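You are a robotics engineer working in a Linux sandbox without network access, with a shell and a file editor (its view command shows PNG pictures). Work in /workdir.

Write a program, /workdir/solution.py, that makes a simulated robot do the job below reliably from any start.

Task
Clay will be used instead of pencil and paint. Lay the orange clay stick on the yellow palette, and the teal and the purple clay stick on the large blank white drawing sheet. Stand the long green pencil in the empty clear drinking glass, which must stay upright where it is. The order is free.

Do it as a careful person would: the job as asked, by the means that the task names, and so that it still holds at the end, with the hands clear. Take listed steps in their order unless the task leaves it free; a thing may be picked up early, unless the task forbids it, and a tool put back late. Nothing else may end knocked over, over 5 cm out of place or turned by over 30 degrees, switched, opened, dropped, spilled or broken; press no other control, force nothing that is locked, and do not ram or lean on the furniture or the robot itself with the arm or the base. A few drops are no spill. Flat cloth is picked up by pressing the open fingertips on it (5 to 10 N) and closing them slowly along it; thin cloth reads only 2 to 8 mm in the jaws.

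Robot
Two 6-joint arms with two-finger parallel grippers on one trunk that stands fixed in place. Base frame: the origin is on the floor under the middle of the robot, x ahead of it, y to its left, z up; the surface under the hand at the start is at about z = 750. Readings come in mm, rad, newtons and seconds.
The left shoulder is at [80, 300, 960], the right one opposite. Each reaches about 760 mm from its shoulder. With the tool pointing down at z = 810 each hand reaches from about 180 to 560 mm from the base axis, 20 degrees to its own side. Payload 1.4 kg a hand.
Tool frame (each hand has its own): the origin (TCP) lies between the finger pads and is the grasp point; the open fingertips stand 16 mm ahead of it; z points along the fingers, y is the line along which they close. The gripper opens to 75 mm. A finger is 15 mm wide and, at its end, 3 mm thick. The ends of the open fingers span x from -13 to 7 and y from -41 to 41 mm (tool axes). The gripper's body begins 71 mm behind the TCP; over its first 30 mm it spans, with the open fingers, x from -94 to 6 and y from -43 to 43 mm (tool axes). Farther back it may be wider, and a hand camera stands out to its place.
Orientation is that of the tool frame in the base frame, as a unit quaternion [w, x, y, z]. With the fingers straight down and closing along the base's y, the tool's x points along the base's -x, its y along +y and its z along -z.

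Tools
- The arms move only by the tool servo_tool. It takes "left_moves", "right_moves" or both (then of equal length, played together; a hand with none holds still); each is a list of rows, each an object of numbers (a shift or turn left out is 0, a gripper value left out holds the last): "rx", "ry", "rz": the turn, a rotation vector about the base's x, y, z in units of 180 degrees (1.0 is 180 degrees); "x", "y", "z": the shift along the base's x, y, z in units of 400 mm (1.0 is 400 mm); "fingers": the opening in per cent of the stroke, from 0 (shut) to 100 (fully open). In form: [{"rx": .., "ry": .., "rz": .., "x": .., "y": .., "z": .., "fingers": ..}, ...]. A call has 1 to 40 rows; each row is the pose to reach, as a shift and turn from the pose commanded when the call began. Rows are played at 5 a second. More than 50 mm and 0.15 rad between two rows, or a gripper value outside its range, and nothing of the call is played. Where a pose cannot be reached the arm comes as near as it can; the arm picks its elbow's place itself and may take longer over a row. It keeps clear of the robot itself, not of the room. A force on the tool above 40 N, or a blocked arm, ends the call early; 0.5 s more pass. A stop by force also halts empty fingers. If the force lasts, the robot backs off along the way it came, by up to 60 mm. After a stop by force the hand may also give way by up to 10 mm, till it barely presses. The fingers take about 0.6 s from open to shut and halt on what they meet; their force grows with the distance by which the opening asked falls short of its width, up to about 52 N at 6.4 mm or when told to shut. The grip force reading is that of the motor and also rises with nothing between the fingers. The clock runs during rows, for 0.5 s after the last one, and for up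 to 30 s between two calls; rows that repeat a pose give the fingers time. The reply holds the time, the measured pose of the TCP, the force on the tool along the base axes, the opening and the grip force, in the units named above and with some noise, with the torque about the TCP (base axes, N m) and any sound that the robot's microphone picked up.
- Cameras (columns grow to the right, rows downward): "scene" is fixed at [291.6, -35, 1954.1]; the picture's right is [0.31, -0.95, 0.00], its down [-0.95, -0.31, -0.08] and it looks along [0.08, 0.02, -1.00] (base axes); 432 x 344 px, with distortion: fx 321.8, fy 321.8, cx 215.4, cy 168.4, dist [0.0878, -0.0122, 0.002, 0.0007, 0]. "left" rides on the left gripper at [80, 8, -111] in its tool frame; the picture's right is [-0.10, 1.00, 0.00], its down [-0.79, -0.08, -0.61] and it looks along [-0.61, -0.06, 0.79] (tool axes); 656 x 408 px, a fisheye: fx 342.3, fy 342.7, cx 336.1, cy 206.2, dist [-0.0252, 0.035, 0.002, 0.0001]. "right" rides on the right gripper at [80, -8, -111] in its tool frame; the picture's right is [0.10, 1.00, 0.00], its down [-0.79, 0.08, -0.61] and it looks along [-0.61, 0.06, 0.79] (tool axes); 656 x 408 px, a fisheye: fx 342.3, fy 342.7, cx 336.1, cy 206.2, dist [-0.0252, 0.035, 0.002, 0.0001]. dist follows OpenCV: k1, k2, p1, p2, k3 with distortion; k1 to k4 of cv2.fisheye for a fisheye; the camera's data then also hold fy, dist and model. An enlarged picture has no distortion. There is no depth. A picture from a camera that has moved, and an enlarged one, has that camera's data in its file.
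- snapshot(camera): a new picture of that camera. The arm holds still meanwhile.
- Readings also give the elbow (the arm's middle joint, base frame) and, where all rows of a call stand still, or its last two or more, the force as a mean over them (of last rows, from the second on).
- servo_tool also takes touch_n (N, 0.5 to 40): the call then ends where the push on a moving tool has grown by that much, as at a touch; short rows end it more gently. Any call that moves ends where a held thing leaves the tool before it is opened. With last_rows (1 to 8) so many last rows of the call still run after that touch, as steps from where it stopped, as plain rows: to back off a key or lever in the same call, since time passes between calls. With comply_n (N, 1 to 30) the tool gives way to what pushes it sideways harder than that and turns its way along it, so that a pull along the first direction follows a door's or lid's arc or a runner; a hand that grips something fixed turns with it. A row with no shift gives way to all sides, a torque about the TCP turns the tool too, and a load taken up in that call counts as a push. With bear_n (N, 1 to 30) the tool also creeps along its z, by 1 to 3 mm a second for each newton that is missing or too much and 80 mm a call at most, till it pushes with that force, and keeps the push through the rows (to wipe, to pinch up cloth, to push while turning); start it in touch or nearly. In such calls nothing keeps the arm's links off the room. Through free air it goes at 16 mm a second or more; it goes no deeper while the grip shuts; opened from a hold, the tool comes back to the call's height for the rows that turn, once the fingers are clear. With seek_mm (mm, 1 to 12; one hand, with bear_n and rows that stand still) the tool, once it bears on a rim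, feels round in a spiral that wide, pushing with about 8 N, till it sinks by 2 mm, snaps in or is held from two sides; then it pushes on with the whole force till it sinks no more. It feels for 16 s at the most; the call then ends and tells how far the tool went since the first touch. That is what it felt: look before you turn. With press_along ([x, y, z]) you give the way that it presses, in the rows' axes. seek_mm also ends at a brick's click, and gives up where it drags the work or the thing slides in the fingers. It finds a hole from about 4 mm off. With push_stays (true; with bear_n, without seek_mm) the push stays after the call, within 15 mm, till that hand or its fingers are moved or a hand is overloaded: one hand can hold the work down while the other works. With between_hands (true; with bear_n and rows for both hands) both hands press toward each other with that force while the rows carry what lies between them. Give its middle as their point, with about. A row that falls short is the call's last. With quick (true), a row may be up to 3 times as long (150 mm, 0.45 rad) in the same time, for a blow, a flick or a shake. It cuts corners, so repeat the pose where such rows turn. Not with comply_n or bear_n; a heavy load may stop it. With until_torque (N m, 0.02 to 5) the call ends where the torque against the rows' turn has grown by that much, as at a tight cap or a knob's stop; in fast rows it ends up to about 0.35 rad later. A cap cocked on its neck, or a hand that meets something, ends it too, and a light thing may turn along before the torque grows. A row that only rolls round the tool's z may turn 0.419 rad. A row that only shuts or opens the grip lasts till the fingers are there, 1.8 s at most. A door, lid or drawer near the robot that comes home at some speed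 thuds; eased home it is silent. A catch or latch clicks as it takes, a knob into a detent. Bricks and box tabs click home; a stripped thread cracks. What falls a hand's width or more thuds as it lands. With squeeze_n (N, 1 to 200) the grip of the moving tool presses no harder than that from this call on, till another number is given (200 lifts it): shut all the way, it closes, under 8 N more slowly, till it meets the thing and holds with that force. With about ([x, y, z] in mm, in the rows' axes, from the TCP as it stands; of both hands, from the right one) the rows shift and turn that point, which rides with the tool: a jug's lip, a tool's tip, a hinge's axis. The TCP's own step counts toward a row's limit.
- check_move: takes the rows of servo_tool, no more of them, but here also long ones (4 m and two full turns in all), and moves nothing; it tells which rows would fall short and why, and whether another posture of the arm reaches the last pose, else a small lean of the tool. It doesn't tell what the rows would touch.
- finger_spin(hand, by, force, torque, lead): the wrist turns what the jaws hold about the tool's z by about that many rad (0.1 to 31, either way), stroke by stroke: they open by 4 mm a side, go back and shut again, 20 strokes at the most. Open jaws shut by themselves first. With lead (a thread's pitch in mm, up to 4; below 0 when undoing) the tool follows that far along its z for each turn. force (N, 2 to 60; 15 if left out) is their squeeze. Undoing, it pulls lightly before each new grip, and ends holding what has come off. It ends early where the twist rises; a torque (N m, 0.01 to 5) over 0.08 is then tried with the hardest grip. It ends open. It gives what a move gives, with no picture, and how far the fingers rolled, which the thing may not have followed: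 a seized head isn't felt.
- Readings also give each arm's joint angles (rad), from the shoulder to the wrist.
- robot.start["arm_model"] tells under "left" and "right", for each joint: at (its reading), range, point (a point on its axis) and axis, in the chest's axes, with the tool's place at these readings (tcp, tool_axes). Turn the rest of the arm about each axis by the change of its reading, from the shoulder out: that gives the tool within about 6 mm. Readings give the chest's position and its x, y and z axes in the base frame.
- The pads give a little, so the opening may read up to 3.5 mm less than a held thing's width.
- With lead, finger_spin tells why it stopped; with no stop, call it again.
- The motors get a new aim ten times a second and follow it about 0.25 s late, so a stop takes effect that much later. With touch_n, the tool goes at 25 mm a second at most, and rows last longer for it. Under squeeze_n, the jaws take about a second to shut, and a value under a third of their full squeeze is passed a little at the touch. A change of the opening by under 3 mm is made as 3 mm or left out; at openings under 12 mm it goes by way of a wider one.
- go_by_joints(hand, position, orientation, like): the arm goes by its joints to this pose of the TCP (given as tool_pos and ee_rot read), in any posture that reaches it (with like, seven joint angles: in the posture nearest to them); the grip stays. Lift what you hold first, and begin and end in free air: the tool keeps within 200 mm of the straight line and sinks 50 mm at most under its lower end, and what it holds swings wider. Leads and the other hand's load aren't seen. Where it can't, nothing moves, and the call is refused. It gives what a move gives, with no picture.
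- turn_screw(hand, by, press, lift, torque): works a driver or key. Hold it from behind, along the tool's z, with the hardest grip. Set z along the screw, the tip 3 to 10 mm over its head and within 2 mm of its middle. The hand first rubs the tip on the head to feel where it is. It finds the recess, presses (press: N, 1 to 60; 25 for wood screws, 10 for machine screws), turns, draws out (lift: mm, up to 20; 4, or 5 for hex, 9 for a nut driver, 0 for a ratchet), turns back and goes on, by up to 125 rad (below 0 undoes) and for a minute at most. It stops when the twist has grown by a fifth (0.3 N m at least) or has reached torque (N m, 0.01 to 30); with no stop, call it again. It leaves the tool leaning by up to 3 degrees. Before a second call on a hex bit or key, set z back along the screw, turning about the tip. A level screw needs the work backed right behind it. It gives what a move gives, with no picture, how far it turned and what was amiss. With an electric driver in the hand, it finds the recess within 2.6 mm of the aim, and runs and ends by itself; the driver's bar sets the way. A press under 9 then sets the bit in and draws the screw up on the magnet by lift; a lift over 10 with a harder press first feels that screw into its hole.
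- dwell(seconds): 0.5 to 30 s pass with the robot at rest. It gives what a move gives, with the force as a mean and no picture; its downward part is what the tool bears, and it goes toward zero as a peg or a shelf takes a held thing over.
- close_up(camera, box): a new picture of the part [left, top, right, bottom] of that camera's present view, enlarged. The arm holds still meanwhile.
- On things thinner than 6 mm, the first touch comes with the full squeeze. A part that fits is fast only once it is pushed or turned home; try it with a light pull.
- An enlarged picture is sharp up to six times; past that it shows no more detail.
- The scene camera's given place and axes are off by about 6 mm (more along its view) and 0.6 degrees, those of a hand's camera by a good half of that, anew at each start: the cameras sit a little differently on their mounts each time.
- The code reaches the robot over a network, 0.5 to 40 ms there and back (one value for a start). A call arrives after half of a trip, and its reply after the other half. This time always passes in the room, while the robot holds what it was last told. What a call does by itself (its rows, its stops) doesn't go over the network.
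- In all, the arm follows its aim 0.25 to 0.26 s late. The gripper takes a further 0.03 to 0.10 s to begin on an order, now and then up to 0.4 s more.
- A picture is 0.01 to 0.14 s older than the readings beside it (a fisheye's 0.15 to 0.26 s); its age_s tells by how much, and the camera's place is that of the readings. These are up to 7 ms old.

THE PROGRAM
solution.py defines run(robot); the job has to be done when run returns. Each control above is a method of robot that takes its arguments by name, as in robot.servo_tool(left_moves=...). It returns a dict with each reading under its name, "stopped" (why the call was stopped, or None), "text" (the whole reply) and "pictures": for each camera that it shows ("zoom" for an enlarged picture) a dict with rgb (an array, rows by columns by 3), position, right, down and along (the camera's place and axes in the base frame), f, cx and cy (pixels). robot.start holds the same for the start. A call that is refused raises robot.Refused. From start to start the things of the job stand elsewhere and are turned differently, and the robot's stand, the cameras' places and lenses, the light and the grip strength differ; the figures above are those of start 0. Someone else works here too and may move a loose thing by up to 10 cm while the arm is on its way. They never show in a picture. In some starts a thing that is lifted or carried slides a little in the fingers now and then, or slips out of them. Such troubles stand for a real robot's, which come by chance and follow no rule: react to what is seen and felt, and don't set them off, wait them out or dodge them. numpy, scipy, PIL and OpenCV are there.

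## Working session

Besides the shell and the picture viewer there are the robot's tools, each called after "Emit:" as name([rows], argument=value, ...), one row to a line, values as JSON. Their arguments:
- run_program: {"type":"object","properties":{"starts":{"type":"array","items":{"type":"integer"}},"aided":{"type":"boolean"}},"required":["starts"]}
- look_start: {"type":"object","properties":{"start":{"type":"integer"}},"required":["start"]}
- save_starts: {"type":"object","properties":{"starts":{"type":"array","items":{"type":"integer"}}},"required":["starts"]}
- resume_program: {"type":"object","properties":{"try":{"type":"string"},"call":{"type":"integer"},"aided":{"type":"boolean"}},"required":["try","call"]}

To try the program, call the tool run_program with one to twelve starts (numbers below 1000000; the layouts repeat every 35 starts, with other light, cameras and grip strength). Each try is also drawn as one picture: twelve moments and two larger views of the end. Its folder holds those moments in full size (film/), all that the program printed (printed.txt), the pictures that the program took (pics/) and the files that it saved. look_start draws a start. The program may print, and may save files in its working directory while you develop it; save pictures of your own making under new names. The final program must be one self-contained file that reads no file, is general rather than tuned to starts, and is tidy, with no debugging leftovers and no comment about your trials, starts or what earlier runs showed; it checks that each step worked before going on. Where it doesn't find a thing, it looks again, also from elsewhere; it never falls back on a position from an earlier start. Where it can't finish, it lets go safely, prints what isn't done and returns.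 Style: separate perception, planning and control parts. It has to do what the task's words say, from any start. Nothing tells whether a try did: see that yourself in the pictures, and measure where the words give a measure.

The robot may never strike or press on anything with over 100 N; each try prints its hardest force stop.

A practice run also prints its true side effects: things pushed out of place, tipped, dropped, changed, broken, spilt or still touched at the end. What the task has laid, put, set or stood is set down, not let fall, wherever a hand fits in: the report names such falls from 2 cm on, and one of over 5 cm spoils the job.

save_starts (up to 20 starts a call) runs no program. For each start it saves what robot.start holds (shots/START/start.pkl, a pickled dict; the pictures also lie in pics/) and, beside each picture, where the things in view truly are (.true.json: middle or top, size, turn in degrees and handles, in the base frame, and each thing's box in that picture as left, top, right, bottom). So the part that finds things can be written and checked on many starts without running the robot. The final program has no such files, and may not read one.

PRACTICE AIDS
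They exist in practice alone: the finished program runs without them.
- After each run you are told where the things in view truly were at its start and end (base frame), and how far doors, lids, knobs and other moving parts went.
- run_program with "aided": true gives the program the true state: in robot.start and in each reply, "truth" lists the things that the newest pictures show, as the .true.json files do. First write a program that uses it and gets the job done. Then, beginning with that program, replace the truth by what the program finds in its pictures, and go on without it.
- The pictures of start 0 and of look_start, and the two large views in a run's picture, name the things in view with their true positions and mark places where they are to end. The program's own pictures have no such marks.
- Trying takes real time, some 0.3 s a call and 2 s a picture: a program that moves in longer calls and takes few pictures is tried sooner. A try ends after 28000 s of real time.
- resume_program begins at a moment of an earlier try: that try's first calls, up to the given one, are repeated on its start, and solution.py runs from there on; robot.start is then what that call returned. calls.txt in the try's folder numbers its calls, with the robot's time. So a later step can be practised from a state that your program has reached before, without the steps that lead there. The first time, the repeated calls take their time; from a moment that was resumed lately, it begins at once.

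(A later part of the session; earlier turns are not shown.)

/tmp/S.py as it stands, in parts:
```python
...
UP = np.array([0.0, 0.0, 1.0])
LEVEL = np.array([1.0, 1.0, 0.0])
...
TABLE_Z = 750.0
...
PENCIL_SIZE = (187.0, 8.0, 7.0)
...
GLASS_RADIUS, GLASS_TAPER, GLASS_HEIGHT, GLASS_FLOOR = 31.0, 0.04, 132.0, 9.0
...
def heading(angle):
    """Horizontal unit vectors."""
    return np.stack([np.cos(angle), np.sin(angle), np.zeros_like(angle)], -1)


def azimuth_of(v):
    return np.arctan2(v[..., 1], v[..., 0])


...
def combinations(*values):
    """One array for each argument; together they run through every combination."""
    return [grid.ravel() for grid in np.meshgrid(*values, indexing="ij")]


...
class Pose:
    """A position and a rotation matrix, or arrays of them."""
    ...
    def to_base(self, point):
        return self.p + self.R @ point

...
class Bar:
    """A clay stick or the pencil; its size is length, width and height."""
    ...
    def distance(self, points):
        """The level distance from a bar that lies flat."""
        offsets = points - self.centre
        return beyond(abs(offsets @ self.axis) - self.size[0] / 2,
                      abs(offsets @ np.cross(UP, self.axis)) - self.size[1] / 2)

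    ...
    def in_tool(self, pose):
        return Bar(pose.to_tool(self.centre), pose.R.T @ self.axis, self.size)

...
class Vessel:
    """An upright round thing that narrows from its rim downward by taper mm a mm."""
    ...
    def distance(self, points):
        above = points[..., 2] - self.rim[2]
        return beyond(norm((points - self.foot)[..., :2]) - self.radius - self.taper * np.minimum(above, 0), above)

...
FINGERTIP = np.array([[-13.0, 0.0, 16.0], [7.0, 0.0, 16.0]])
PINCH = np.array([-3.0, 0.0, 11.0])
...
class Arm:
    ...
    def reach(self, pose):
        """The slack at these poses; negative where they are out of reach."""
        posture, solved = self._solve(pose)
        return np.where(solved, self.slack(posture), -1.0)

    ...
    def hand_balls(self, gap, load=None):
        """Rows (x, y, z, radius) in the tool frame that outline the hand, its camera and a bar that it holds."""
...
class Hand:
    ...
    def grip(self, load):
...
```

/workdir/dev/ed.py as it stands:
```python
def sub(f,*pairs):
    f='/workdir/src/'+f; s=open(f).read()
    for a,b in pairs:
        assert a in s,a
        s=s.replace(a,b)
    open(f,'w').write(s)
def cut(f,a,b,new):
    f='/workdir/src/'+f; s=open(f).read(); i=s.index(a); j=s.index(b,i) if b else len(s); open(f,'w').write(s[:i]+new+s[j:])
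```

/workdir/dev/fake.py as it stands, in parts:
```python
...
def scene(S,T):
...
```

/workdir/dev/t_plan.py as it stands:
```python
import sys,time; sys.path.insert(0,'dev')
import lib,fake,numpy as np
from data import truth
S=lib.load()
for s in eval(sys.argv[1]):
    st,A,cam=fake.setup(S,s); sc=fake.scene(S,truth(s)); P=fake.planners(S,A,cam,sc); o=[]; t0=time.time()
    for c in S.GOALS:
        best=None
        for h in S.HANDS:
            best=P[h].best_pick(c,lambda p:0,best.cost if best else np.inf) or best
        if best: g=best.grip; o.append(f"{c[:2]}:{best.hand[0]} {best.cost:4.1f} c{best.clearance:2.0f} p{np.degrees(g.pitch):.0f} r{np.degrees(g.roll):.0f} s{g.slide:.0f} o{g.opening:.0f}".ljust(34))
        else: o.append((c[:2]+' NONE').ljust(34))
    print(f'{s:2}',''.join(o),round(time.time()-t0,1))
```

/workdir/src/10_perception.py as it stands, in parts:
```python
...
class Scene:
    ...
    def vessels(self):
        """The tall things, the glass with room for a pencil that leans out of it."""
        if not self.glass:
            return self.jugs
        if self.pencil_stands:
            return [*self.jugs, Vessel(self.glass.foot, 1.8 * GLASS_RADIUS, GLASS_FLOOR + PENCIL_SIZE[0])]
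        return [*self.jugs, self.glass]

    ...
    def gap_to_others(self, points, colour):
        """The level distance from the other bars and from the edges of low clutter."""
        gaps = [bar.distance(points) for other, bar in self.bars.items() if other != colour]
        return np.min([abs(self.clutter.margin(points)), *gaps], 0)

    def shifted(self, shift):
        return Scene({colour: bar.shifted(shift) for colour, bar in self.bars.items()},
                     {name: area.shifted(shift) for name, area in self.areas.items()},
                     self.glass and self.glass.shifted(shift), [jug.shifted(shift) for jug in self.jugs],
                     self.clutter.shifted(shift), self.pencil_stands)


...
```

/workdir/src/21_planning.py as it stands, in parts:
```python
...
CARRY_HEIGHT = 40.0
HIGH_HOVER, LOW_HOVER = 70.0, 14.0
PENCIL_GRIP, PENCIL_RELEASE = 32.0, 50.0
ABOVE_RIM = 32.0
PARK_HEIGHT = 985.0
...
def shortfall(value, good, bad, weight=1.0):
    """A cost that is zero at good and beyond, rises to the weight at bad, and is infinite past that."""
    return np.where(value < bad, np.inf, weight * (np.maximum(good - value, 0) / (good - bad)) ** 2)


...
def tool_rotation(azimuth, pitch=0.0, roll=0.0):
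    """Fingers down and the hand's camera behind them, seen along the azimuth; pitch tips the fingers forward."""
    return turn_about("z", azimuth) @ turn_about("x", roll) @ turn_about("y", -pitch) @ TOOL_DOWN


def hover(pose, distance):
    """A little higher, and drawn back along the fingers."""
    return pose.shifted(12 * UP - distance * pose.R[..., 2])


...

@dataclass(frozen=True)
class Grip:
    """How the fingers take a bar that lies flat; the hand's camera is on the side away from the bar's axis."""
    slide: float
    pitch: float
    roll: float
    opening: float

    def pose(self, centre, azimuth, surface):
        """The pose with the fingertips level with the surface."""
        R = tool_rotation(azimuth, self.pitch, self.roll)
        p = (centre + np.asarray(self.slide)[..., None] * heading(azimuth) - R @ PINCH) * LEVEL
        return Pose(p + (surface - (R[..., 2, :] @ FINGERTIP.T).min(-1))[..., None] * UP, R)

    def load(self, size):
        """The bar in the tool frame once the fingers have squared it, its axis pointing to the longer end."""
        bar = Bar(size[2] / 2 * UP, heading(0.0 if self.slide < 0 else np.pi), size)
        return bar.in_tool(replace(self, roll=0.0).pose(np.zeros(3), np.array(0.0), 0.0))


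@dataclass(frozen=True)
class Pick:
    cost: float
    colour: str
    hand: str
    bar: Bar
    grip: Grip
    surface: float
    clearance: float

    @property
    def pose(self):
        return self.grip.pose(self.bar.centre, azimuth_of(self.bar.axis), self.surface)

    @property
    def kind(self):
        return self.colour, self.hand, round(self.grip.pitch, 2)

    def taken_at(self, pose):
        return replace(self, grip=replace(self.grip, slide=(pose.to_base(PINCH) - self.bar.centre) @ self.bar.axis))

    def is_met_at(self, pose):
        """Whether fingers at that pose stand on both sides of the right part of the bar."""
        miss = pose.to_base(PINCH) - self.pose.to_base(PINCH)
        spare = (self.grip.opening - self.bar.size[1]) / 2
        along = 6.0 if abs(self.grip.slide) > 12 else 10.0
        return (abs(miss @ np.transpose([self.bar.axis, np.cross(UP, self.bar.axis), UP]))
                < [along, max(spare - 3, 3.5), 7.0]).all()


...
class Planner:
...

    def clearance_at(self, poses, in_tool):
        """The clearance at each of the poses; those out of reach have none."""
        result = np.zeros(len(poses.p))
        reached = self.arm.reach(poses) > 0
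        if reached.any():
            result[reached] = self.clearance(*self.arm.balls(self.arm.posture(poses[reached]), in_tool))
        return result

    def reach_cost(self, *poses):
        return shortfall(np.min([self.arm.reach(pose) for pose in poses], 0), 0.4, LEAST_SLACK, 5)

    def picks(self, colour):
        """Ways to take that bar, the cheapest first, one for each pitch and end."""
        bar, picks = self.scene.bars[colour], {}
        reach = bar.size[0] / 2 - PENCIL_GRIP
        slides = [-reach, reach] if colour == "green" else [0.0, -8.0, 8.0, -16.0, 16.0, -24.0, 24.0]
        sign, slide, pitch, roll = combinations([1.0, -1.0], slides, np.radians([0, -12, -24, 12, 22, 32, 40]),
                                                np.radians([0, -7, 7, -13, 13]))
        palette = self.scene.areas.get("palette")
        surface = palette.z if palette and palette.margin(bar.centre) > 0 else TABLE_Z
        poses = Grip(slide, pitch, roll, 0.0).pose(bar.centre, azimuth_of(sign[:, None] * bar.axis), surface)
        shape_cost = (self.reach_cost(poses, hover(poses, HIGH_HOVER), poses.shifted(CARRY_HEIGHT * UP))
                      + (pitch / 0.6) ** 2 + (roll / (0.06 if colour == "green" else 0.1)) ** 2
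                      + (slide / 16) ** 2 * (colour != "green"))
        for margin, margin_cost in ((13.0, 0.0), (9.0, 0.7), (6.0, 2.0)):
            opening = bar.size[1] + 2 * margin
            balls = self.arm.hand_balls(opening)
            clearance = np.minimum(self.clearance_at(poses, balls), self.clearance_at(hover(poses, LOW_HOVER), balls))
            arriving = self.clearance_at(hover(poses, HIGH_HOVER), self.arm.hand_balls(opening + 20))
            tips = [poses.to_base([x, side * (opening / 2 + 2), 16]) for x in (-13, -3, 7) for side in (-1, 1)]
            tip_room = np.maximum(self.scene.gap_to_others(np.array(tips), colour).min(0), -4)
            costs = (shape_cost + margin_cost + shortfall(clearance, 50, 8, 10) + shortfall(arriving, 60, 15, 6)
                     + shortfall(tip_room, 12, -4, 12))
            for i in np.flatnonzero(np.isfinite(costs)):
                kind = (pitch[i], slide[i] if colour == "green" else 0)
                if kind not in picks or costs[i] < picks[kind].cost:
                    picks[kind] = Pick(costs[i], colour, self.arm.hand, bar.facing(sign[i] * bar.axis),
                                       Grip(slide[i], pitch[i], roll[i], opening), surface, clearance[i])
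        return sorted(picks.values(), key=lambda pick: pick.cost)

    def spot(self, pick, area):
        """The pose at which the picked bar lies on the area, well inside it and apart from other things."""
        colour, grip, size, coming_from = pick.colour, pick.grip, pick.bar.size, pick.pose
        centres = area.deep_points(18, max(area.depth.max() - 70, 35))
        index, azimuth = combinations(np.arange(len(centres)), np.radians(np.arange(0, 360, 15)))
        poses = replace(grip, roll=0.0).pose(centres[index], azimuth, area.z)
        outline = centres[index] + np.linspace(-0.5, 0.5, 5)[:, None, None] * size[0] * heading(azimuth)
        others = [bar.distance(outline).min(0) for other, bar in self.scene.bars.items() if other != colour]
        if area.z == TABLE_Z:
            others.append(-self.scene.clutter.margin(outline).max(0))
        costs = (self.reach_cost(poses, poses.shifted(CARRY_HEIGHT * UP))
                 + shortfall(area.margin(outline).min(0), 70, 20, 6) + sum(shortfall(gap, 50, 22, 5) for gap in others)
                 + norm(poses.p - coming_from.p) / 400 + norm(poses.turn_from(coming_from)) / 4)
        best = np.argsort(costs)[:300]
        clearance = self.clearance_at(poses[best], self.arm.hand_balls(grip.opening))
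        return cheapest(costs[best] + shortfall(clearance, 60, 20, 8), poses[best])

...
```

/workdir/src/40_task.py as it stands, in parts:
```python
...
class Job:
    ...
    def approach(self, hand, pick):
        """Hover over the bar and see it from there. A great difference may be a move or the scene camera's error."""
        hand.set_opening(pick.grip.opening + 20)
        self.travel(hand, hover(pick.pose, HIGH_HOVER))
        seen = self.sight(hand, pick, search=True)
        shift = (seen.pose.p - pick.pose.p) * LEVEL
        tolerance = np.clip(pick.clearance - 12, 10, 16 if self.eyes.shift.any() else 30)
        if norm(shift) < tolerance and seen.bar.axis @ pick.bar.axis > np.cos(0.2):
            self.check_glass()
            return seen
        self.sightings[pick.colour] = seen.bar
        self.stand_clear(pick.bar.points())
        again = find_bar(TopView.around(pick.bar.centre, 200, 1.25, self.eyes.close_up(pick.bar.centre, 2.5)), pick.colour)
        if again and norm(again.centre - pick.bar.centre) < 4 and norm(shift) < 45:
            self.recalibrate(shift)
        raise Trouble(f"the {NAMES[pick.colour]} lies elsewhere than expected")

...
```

```bash
cd /workdir
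python - <<'E'
import sys; sys.path.insert(0,'dev')
from ed import sub,cut
cut('21_planning.py','@dataclass(frozen=True)\nclass Grip:','@dataclass(frozen=True)\nclass Pick:','''@dataclass(frozen=True)
class Grip:
    """How the fingers take a bar that lies flat; the hand's camera is on the side away from the bar's axis.

    Roll and yaw keep the hand off an obstacle; the closing fingers then square the bar.
    """
    slide: float
    pitch: float
    roll: float = 0.0
    yaw: float = 0.0
    margin: float = 0.0

    def __getitem__(self, index):
        return Grip(self.slide[index], self.pitch[index], self.roll[index], self.yaw[index], self.margin[index])

    @property
    def squared(self):
        return Grip(self.slide, self.pitch)

    def opening(self, size):
        return size[1] / np.cos(self.yaw) + 22 * abs(np.tan(self.yaw)) + 2 * self.margin

    def pose(self, centre, azimuth, surface):
        """The pose with the fingertips level with the surface."""
        R = tool_rotation(azimuth + self.yaw, self.pitch, self.roll)
        p = (centre + np.asarray(self.slide)[..., None] * heading(azimuth) - R @ PINCH) * LEVEL
        return Pose(p + (surface - (R[..., 2, :] @ FINGERTIP.T).min(-1))[..., None] * UP, R)

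    def load(self, size):
        """The bar in the tool frame once the fingers have squared it, its axis pointing to the longer end."""
        bar = Bar(size[2] / 2 * UP, heading(0.0 if self.slide < 0 else np.pi), size)
        return bar.in_tool(self.squared.pose(np.zeros(3), np.array(0.0), 0.0))


''')
sub('21_planning.py',
('''    @property
    def kind(self):''','''    @property
    def opening(self):
        return self.grip.opening(self.bar.size)

    @property
    def kind(self):'''),
("        spare = (self.grip.opening - self.bar.size[1]) / 2\n",""),
("max(spare - 3, 3.5), 7.0]","max(self.grip.margin - 3, 3.5), 7.0]"),
("poses = replace(grip, roll=0.0).pose(","poses = grip.squared.pose("),
("self.arm.hand_balls(grip.opening))\n        return cheapest","self.arm.hand_balls(size[1] + 18))\n        return cheapest"),
)
cut('21_planning.py','    def picks(self, colour):','    def spot(self','''    def picks(self, colour):
        """Ways to take that bar, the cheapest first, one for each pitch and end."""
        bar, palette, picks = self.scene.bars[colour], self.scene.areas.get("palette"), {}
        surface = palette.z if palette and palette.margin(bar.centre) > 0 else TABLE_Z
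        for side, yaw in product((bar, replace(bar, axis=-bar.axis)), [0.0] if colour == "green" else STICK_YAWS):
            for margin, margin_cost in FINGER_MARGINS:
                slides = [PENCIL_SLIDE, -PENCIL_SLIDE] if colour == "green" else STICK_SLIDES
                grips = Grip(*combinations(slides, GRIP_PITCHES, GRIP_ROLLS, [yaw], [margin]))
                costs, clearance = self.grip_costs(colour, side, grips, surface)
                for i in np.flatnonzero(np.isfinite(costs)):
                    kind = (grips.pitch[i], grips.slide[i] if colour == "green" else 0)
                    if kind not in picks or costs[i] + margin_cost < picks[kind].cost:
                        picks[kind] = Pick(costs[i] + margin_cost, colour, self.arm.hand, side, grips[i], surface,
                                           clearance[i])
        return sorted(picks.values(), key=lambda pick: pick.cost)

    def grip_costs(self, colour, bar, grips, surface):
        """Costs and clearances of grips that share one opening."""
        poses, opening = grips.pose(bar.centre, azimuth_of(bar.axis), surface), grips[0].opening(bar.size)
        costs = (self.reach_cost(poses, hover(poses, HIGH_HOVER), poses.shifted(CARRY_HEIGHT * UP))
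                 + (grips.pitch / 0.6) ** 2 + (grips.yaw / 0.25) ** 2
                 + ((grips.roll / 0.06) ** 2 if colour == "green" else (grips.roll / 0.09) ** 2 + (grips.slide / 16) ** 2))
        tips = [poses.to_base([x, side * (opening / 2 + 2), 16]) for x in (-13, -3, 7) for side in (-1, 1)]
        costs += shortfall(np.maximum(self.scene.gap_to_others(np.array(tips), colour).min(0), -4), 12, -4, 12)
        if grips.yaw[0]:
            ends = [poses.to_base(PINCH) + (end - grips.slide)[:, None] * heading(azimuth_of(bar.axis) + grips.yaw)
                    for end in np.linspace(-0.5, 0.5, 3) * bar.size[0]]
            room = np.min([vessel.distance(np.array(ends)).min(0) for vessel in self.vessels], 0) - bar.size[1] / 2
            costs += shortfall(room, 15, 3, 3)
        open_to, balls = np.isfinite(costs), self.arm.hand_balls(opening)
        clearance = np.minimum(self.clearance_at(poses, balls, open_to),
                               self.clearance_at(hover(poses, LOW_HOVER), balls, open_to))
        arriving = self.clearance_at(hover(poses, HIGH_HOVER), self.arm.hand_balls(opening + 20), clearance > 4)
        return costs + shortfall(clearance, 50, 4, 14) + shortfall(arriving, 60, 12, 7), clearance

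''')
sub('21_planning.py',
('''    def clearance_at(self, poses, in_tool):
        """The clearance at each of the poses; those out of reach have none."""
        result = np.zeros(len(poses.p))
        reached = self.arm.reach(poses) > 0''','''    def clearance_at(self, poses, in_tool, wanted=True):
        """The clearance at each of the wanted poses; those out of reach have none."""
        result = np.zeros(len(poses.p))
        reached = (self.arm.reach(poses) > 0) & wanted'''),
("PENCIL_GRIP, PENCIL_RELEASE = 32.0, 50.0\n","PENCIL_SLIDE, PENCIL_RELEASE = PENCIL_SIZE[0] / 2 - 32.0, 50.0\nSTICK_SLIDES = (0.0, -8.0, 8.0, -16.0, 16.0, -24.0, 24.0)\nSTICK_YAWS = np.radians([0, -14, 14, -28, 28])\nGRIP_PITCHES = np.radians([0, -12, -24, 12, 22, 32, 40])\nGRIP_ROLLS = np.radians([0, -7, 7, -13, 13])\n# The room between each finger and the bar, and what so little room costs.\nFINGER_MARGINS = ((13.0, 0.0), (9.0, 0.7), (6.0, 2.0))\n"))
sub('40_task.py',("pick.grip.opening","pick.opening"))
sub('10_perception.py',
('''            return [*self.jugs, Vessel(self.glass.foot, 1.8 * GLASS_RADIUS, GLASS_FLOOR + PENCIL_SIZE[0])]
        return [*self.jugs, self.glass]''','''            return [*self.jugs, self.glass, Vessel(self.glass.foot, 2 * GLASS_RADIUS, GLASS_FLOOR + PENCIL_SIZE[0], 0.4)]
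        return [*self.jugs, self.glass]'''))
E
sed -i 's/o{g.opening:.0f}/y{np.degrees(g.yaw):.0f} m{g.margin:.0f}/' dev/t_plan.py dev/hook.py; sed -i 's/ljust(34)/ljust(37)/g' dev/t_plan.py; dev/build.sh dev; python dev/t_plan.py "[0,1,2,5,6,8,18,21,26,29,31,33,34]"
```

```text
1646 solution.py
 0 or:r 15.2 c24 p-24 r0 s24 y0 m9      te:l  1.4 c74 p32 r0 s0 y0 m13       pu:l  0.5 c86 p12 r0 s0 y0 m13       gr:r 13.2 c25 p40 r0 s-62 y0 m9       4.7
 1 or:l 29.1 c 6 p40 r13 s-24 y0 m6     te:l  0.7 c95 p0 r0 s0 y0 m13        pu:l  0.7 c70 p-12 r0 s0 y0 m13      gr:l 19.9 c16 p12 r0 s-62 y0 m13      4.0
 2 or:r 19.3 c17 p-24 r0 s24 y0 m9      te:l  1.4 c75 p32 r0 s0 y0 m13       pu:l  0.5 c86 p12 r0 s0 y0 m13       gr:r  5.4 c46 p-12 r-7 s62 y0 m13     3.7
 5 or:r  5.2 c41 p-24 r0 s16 y-14 m13   te:l  1.6 c78 p32 r0 s-8 y0 m13      pu:l  0.5 c86 p12 r0 s0 y0 m13       gr:r 12.5 c34 p40 r-7 s-62 y0 m9      4.0
 6 or:r  7.8 c36 p-24 r0 s24 y-14 m9    te:l  2.1 c78 p32 r0 s-8 y0 m13      pu:l  0.5 c86 p12 r0 s0 y0 m13       gr:r 20.0 c16 p40 r-7 s-62 y0 m9      4.0
 8 or:r  7.5 c37 p-24 r0 s24 y-14 m13   te:l  1.4 c81 p32 r0 s0 y0 m13       pu:l  0.4 c92 p0 r0 s0 y0 m13        gr:l  6.3 c77 p0 r-7 s62 y0 m13       5.5
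18 or:r  8.4 c41 p12 r7 s0 y0 m6        te:l  1.4 c62 p32 r0 s0 y0 m13       pu:l  0.5 c86 p12 r0 s0 y0 m13       gr:r 11.5 c35 p-24 r0 s62 y0 m6       4.0
21 or:r 23.9 c12 p-12 r0 s8 y-28 m9     te:l  1.9 c78 p40 r0 s0 y0 m13       pu:l  0.5 c70 p12 r0 s0 y0 m13       gr:r  1.6 c71 p-12 r0 s62 y0 m13      3.8
26 or:r  6.4 c42 p-24 r0 s24 y-14 m13   te:l  1.9 c78 p40 r0 s0 y0 m13       pu:l  0.5 c70 p12 r0 s0 y0 m13       gr:r 19.1 c29 p40 r-7 s-62 y0 m9      3.3
29 or:r 10.8 c29 p0 r7 s8 y-14 m9       te:l  1.4 c72 p32 r0 s0 y0 m13       pu:l  0.4 c92 p0 r0 s0 y0 m13        gr:r  7.1 c35 p40 r0 s-62 y0 m13      4.9
31 or:r  9.7 c28 p40 r7 s-8 y0 m9       te:l  1.4 c70 p32 r0 s0 y0 m13       pu:l  0.4 c92 p0 r0 s0 y0 m13        gr:l 11.8 c32 p0 r7 s62 y0 m13        4.9
33 or:r  5.5 c38 p-24 r0 s16 y-14 m13   te:l  1.4 c74 p32 r0 s0 y0 m13       pu:l  0.5 c86 p12 r0 s0 y0 m13       gr:l  7.2 c65 p-24 r0 s62 y0 m13      4.1
34 or:l  3.6 c61 p12 r0 s-8 y0 m9       te:l  8.3 c32 p40 r0 s-24 y-14 m13   pu:l  0.7 c101 p-12 r0 s0 y0 m13     gr:l  2.1 c55 p32 r0 s-62 y0 m13      5.3
```

```bash
cd /workdir && wc -l src/*.py && cat src/00_base.py && cat dev/build.sh
```

```text
  202 src/00_base.py
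  502 src/10_perception.py
  113 src/20_arm.py
  347 src/21_planning.py
  138 src/30_control.py
  287 src/40_task.py
 1589 total
"""Lay three clay sticks on the palette and the drawing sheet, and stand the pencil in the glass.

Lengths are in mm, angles in rad, and positions in the robot's base frame.
"""
from collections import Counter
from dataclasses import dataclass, field, replace
from itertools import product

import cv2
import numpy as np
from scipy import ndimage
from scipy.optimize import least_squares
from scipy.spatial.transform import Rotation, Slerp

HANDS = ("left", "right")
UP = np.array([0.0, 0.0, 1.0])
LEVEL = np.array([1.0, 1.0, 0.0])
TOOL_DOWN = np.diag([-1.0, 1.0, -1.0])
FULL_OPENING = 75.0
PLATE = np.array([[-70.0, -415.0, 825.0], [170.0, 415.0, 893.0]])

GOALS = {"orange": "palette", "teal": "sheet", "purple": "sheet", "green": "glass"}
TABLE_Z = 750.0
STICK_SIZE = (70.0, 19.0, 10.0)
STICK_ON_EDGE = (70.0, 10.0, 19.0)
PENCIL_SIZE = (187.0, 8.0, 7.0)
PENCIL_GREEN = 149.0
SHEET_SIZE = (297.0, 210.0)
PALETTE_HEIGHT = 12.0
GLASS_RADIUS, GLASS_TAPER, GLASS_HEIGHT, GLASS_FLOOR = 31.0, 0.04, 132.0, 9.0
JUG_RADIUS, JUG_HANDLE, JUG_HEIGHT = 45.0, 45.0, 130.0


class Trouble(Exception):
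    """A step did not work out; the job has to be looked at afresh."""


def norm(v):
    return np.linalg.norm(v, axis=-1)


def unit(v):
    return v / np.maximum(norm(v), 1e-9)[..., None]


def turn(vector):
    """Rotation matrices for rotation vectors."""
    return Rotation.from_rotvec(vector).as_matrix()


def turn_about(axis, angle):
    return turn(np.multiply.outer(angle, np.eye(3)["xyz".index(axis)]))


def turn_vector(matrix):
    return Rotation.from_matrix(matrix).as_rotvec()


def heading(angle):
    """Horizontal unit vectors."""
    return np.stack([np.cos(angle), np.sin(angle), np.zeros_like(angle)], -1)


def azimuth_of(v):
    return np.arctan2(v[..., 1], v[..., 0])


def beyond(*excess):
    """The signed distance from a shape, given how far a point lies outside it in perpendicular directions."""
    excess = np.stack(np.broadcast_arrays(*excess), -1)
    return norm(np.maximum(excess, 0)) + np.minimum(excess.max(-1), 0)


def box_distance(points, box):
    return beyond(*np.moveaxis(abs(points - box.mean(0)) - np.ptp(box, axis=0) / 2, -1, 0))


def combinations(*values):
    """One array for each argument; together they run through every combination."""
    return [grid.ravel() for grid in np.meshgrid(*values, indexing="ij")]


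@dataclass(frozen=True)
class Pose:
    """A position and a rotation matrix, or arrays of them."""
    p: np.ndarray
    R: np.ndarray

    def __getitem__(self, index):
        return Pose(self.p[index], self.R[index])

    @classmethod
    def joined(cls, *paths):
        return cls(np.concatenate([np.reshape(path.p, (-1, 3)) for path in paths]),
                   np.concatenate([np.reshape(path.R, (-1, 3, 3)) for path in paths]))

    def turn_from(self, other):
        return turn_vector(self.R @ np.swapaxes(other.R, -1, -2))

    def shifted(self, shift):
        p = self.p + shift
        return Pose(p, np.broadcast_to(self.R, p.shape + (3,)))

    def to_base(self, point):
        return self.p + self.R @ point

    def to_tool(self, point):
        return self.R.T @ (point - self.p)


@dataclass(frozen=True)
class Bar:
    """A clay stick or the pencil; its size is length, width and height."""
    centre: np.ndarray
    axis: np.ndarray
    size: tuple

    def at(self, along):
        return self.centre + np.multiply.outer(along, self.axis)

    def points(self, count=9):
        return self.at(np.linspace(-0.5, 0.5, count) * self.size[0])

    def distance(self, points):
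        """The level distance from a bar that lies flat."""
        offsets = points - self.centre
        return beyond(abs(offsets @ self.axis) - self.size[0] / 2,
                      abs(offsets @ np.cross(UP, self.axis)) - self.size[1] / 2)

    def shifted(self, shift):
        return replace(self, centre=self.centre + shift)

    def facing(self, direction):
        return self if self.axis @ direction >= 0 else replace(self, axis=-self.axis)

    def in_tool(self, pose):
        return Bar(pose.to_tool(self.centre), pose.R.T @ self.axis, self.size)

    def in_base(self, pose):
        return Bar(pose.to_base(self.centre), pose.R @ self.axis, self.size)


@dataclass(frozen=True)
class Vessel:
    """An upright round thing that narrows from its rim downward by taper mm a mm."""
    foot: np.ndarray
    radius: float
    height: float
    taper: float = 0.0

    @property
    def rim(self):
        return self.foot + self.height * UP

    def rim_points(self, count=16):
        return self.rim + self.radius * heading(np.arange(count) * 2 * np.pi / count)

    def distance(self, points):
        above = points[..., 2] - self.rim[2]
        return beyond(norm((points - self.foot)[..., :2]) - self.radius - self.taper * np.minimum(above, 0), above)

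    def shifted(self, shift):
        return replace(self, foot=self.foot + shift)


@dataclass(frozen=True)
class Grid:
    """Square cells on a level plane. Rows run along x, columns along y."""
    corner: np.ndarray
    step: float

    def point(self, index):
        return self.corner + self.step * np.asarray(index, float) @ np.eye(3)[:2]

    def sample(self, layer, points):
        index = np.clip(np.round((points - self.corner)[..., :2] / self.step), 0, np.array(layer.shape) - 1).astype(int)
        return layer[index[..., 0], index[..., 1]]


@dataclass(frozen=True)
class Area:
    """A level surface; depth holds each cell's distance from its edge, negative outside."""
    grid: Grid
    depth: np.ndarray

    @property
    def z(self):
        return self.grid.corner[2]

    @property
    def middle(self):
        return self.grid.point(np.argwhere(self.depth >= self.depth.max() - 2).mean(0))

    def margin(self, points):
        return self.grid.sample(self.depth, points)

    def deep_points(self, spacing, depth):
        stride = max(int(spacing / self.grid.step), 1)
        return self.grid.point(np.argwhere(self.depth[::stride, ::stride] >= depth) * stride)

    def shifted(self, shift):
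        return replace(self, grid=Grid(self.grid.corner + shift, self.grid.step))
#!/bin/sh
cd /workdir; cat src/*.py > solution.py; [ "$1" = dev ] && cat dev/hook.py >> solution.py; python -c "import solution" && wc -l solution.py; rm -rf __pycache__
```

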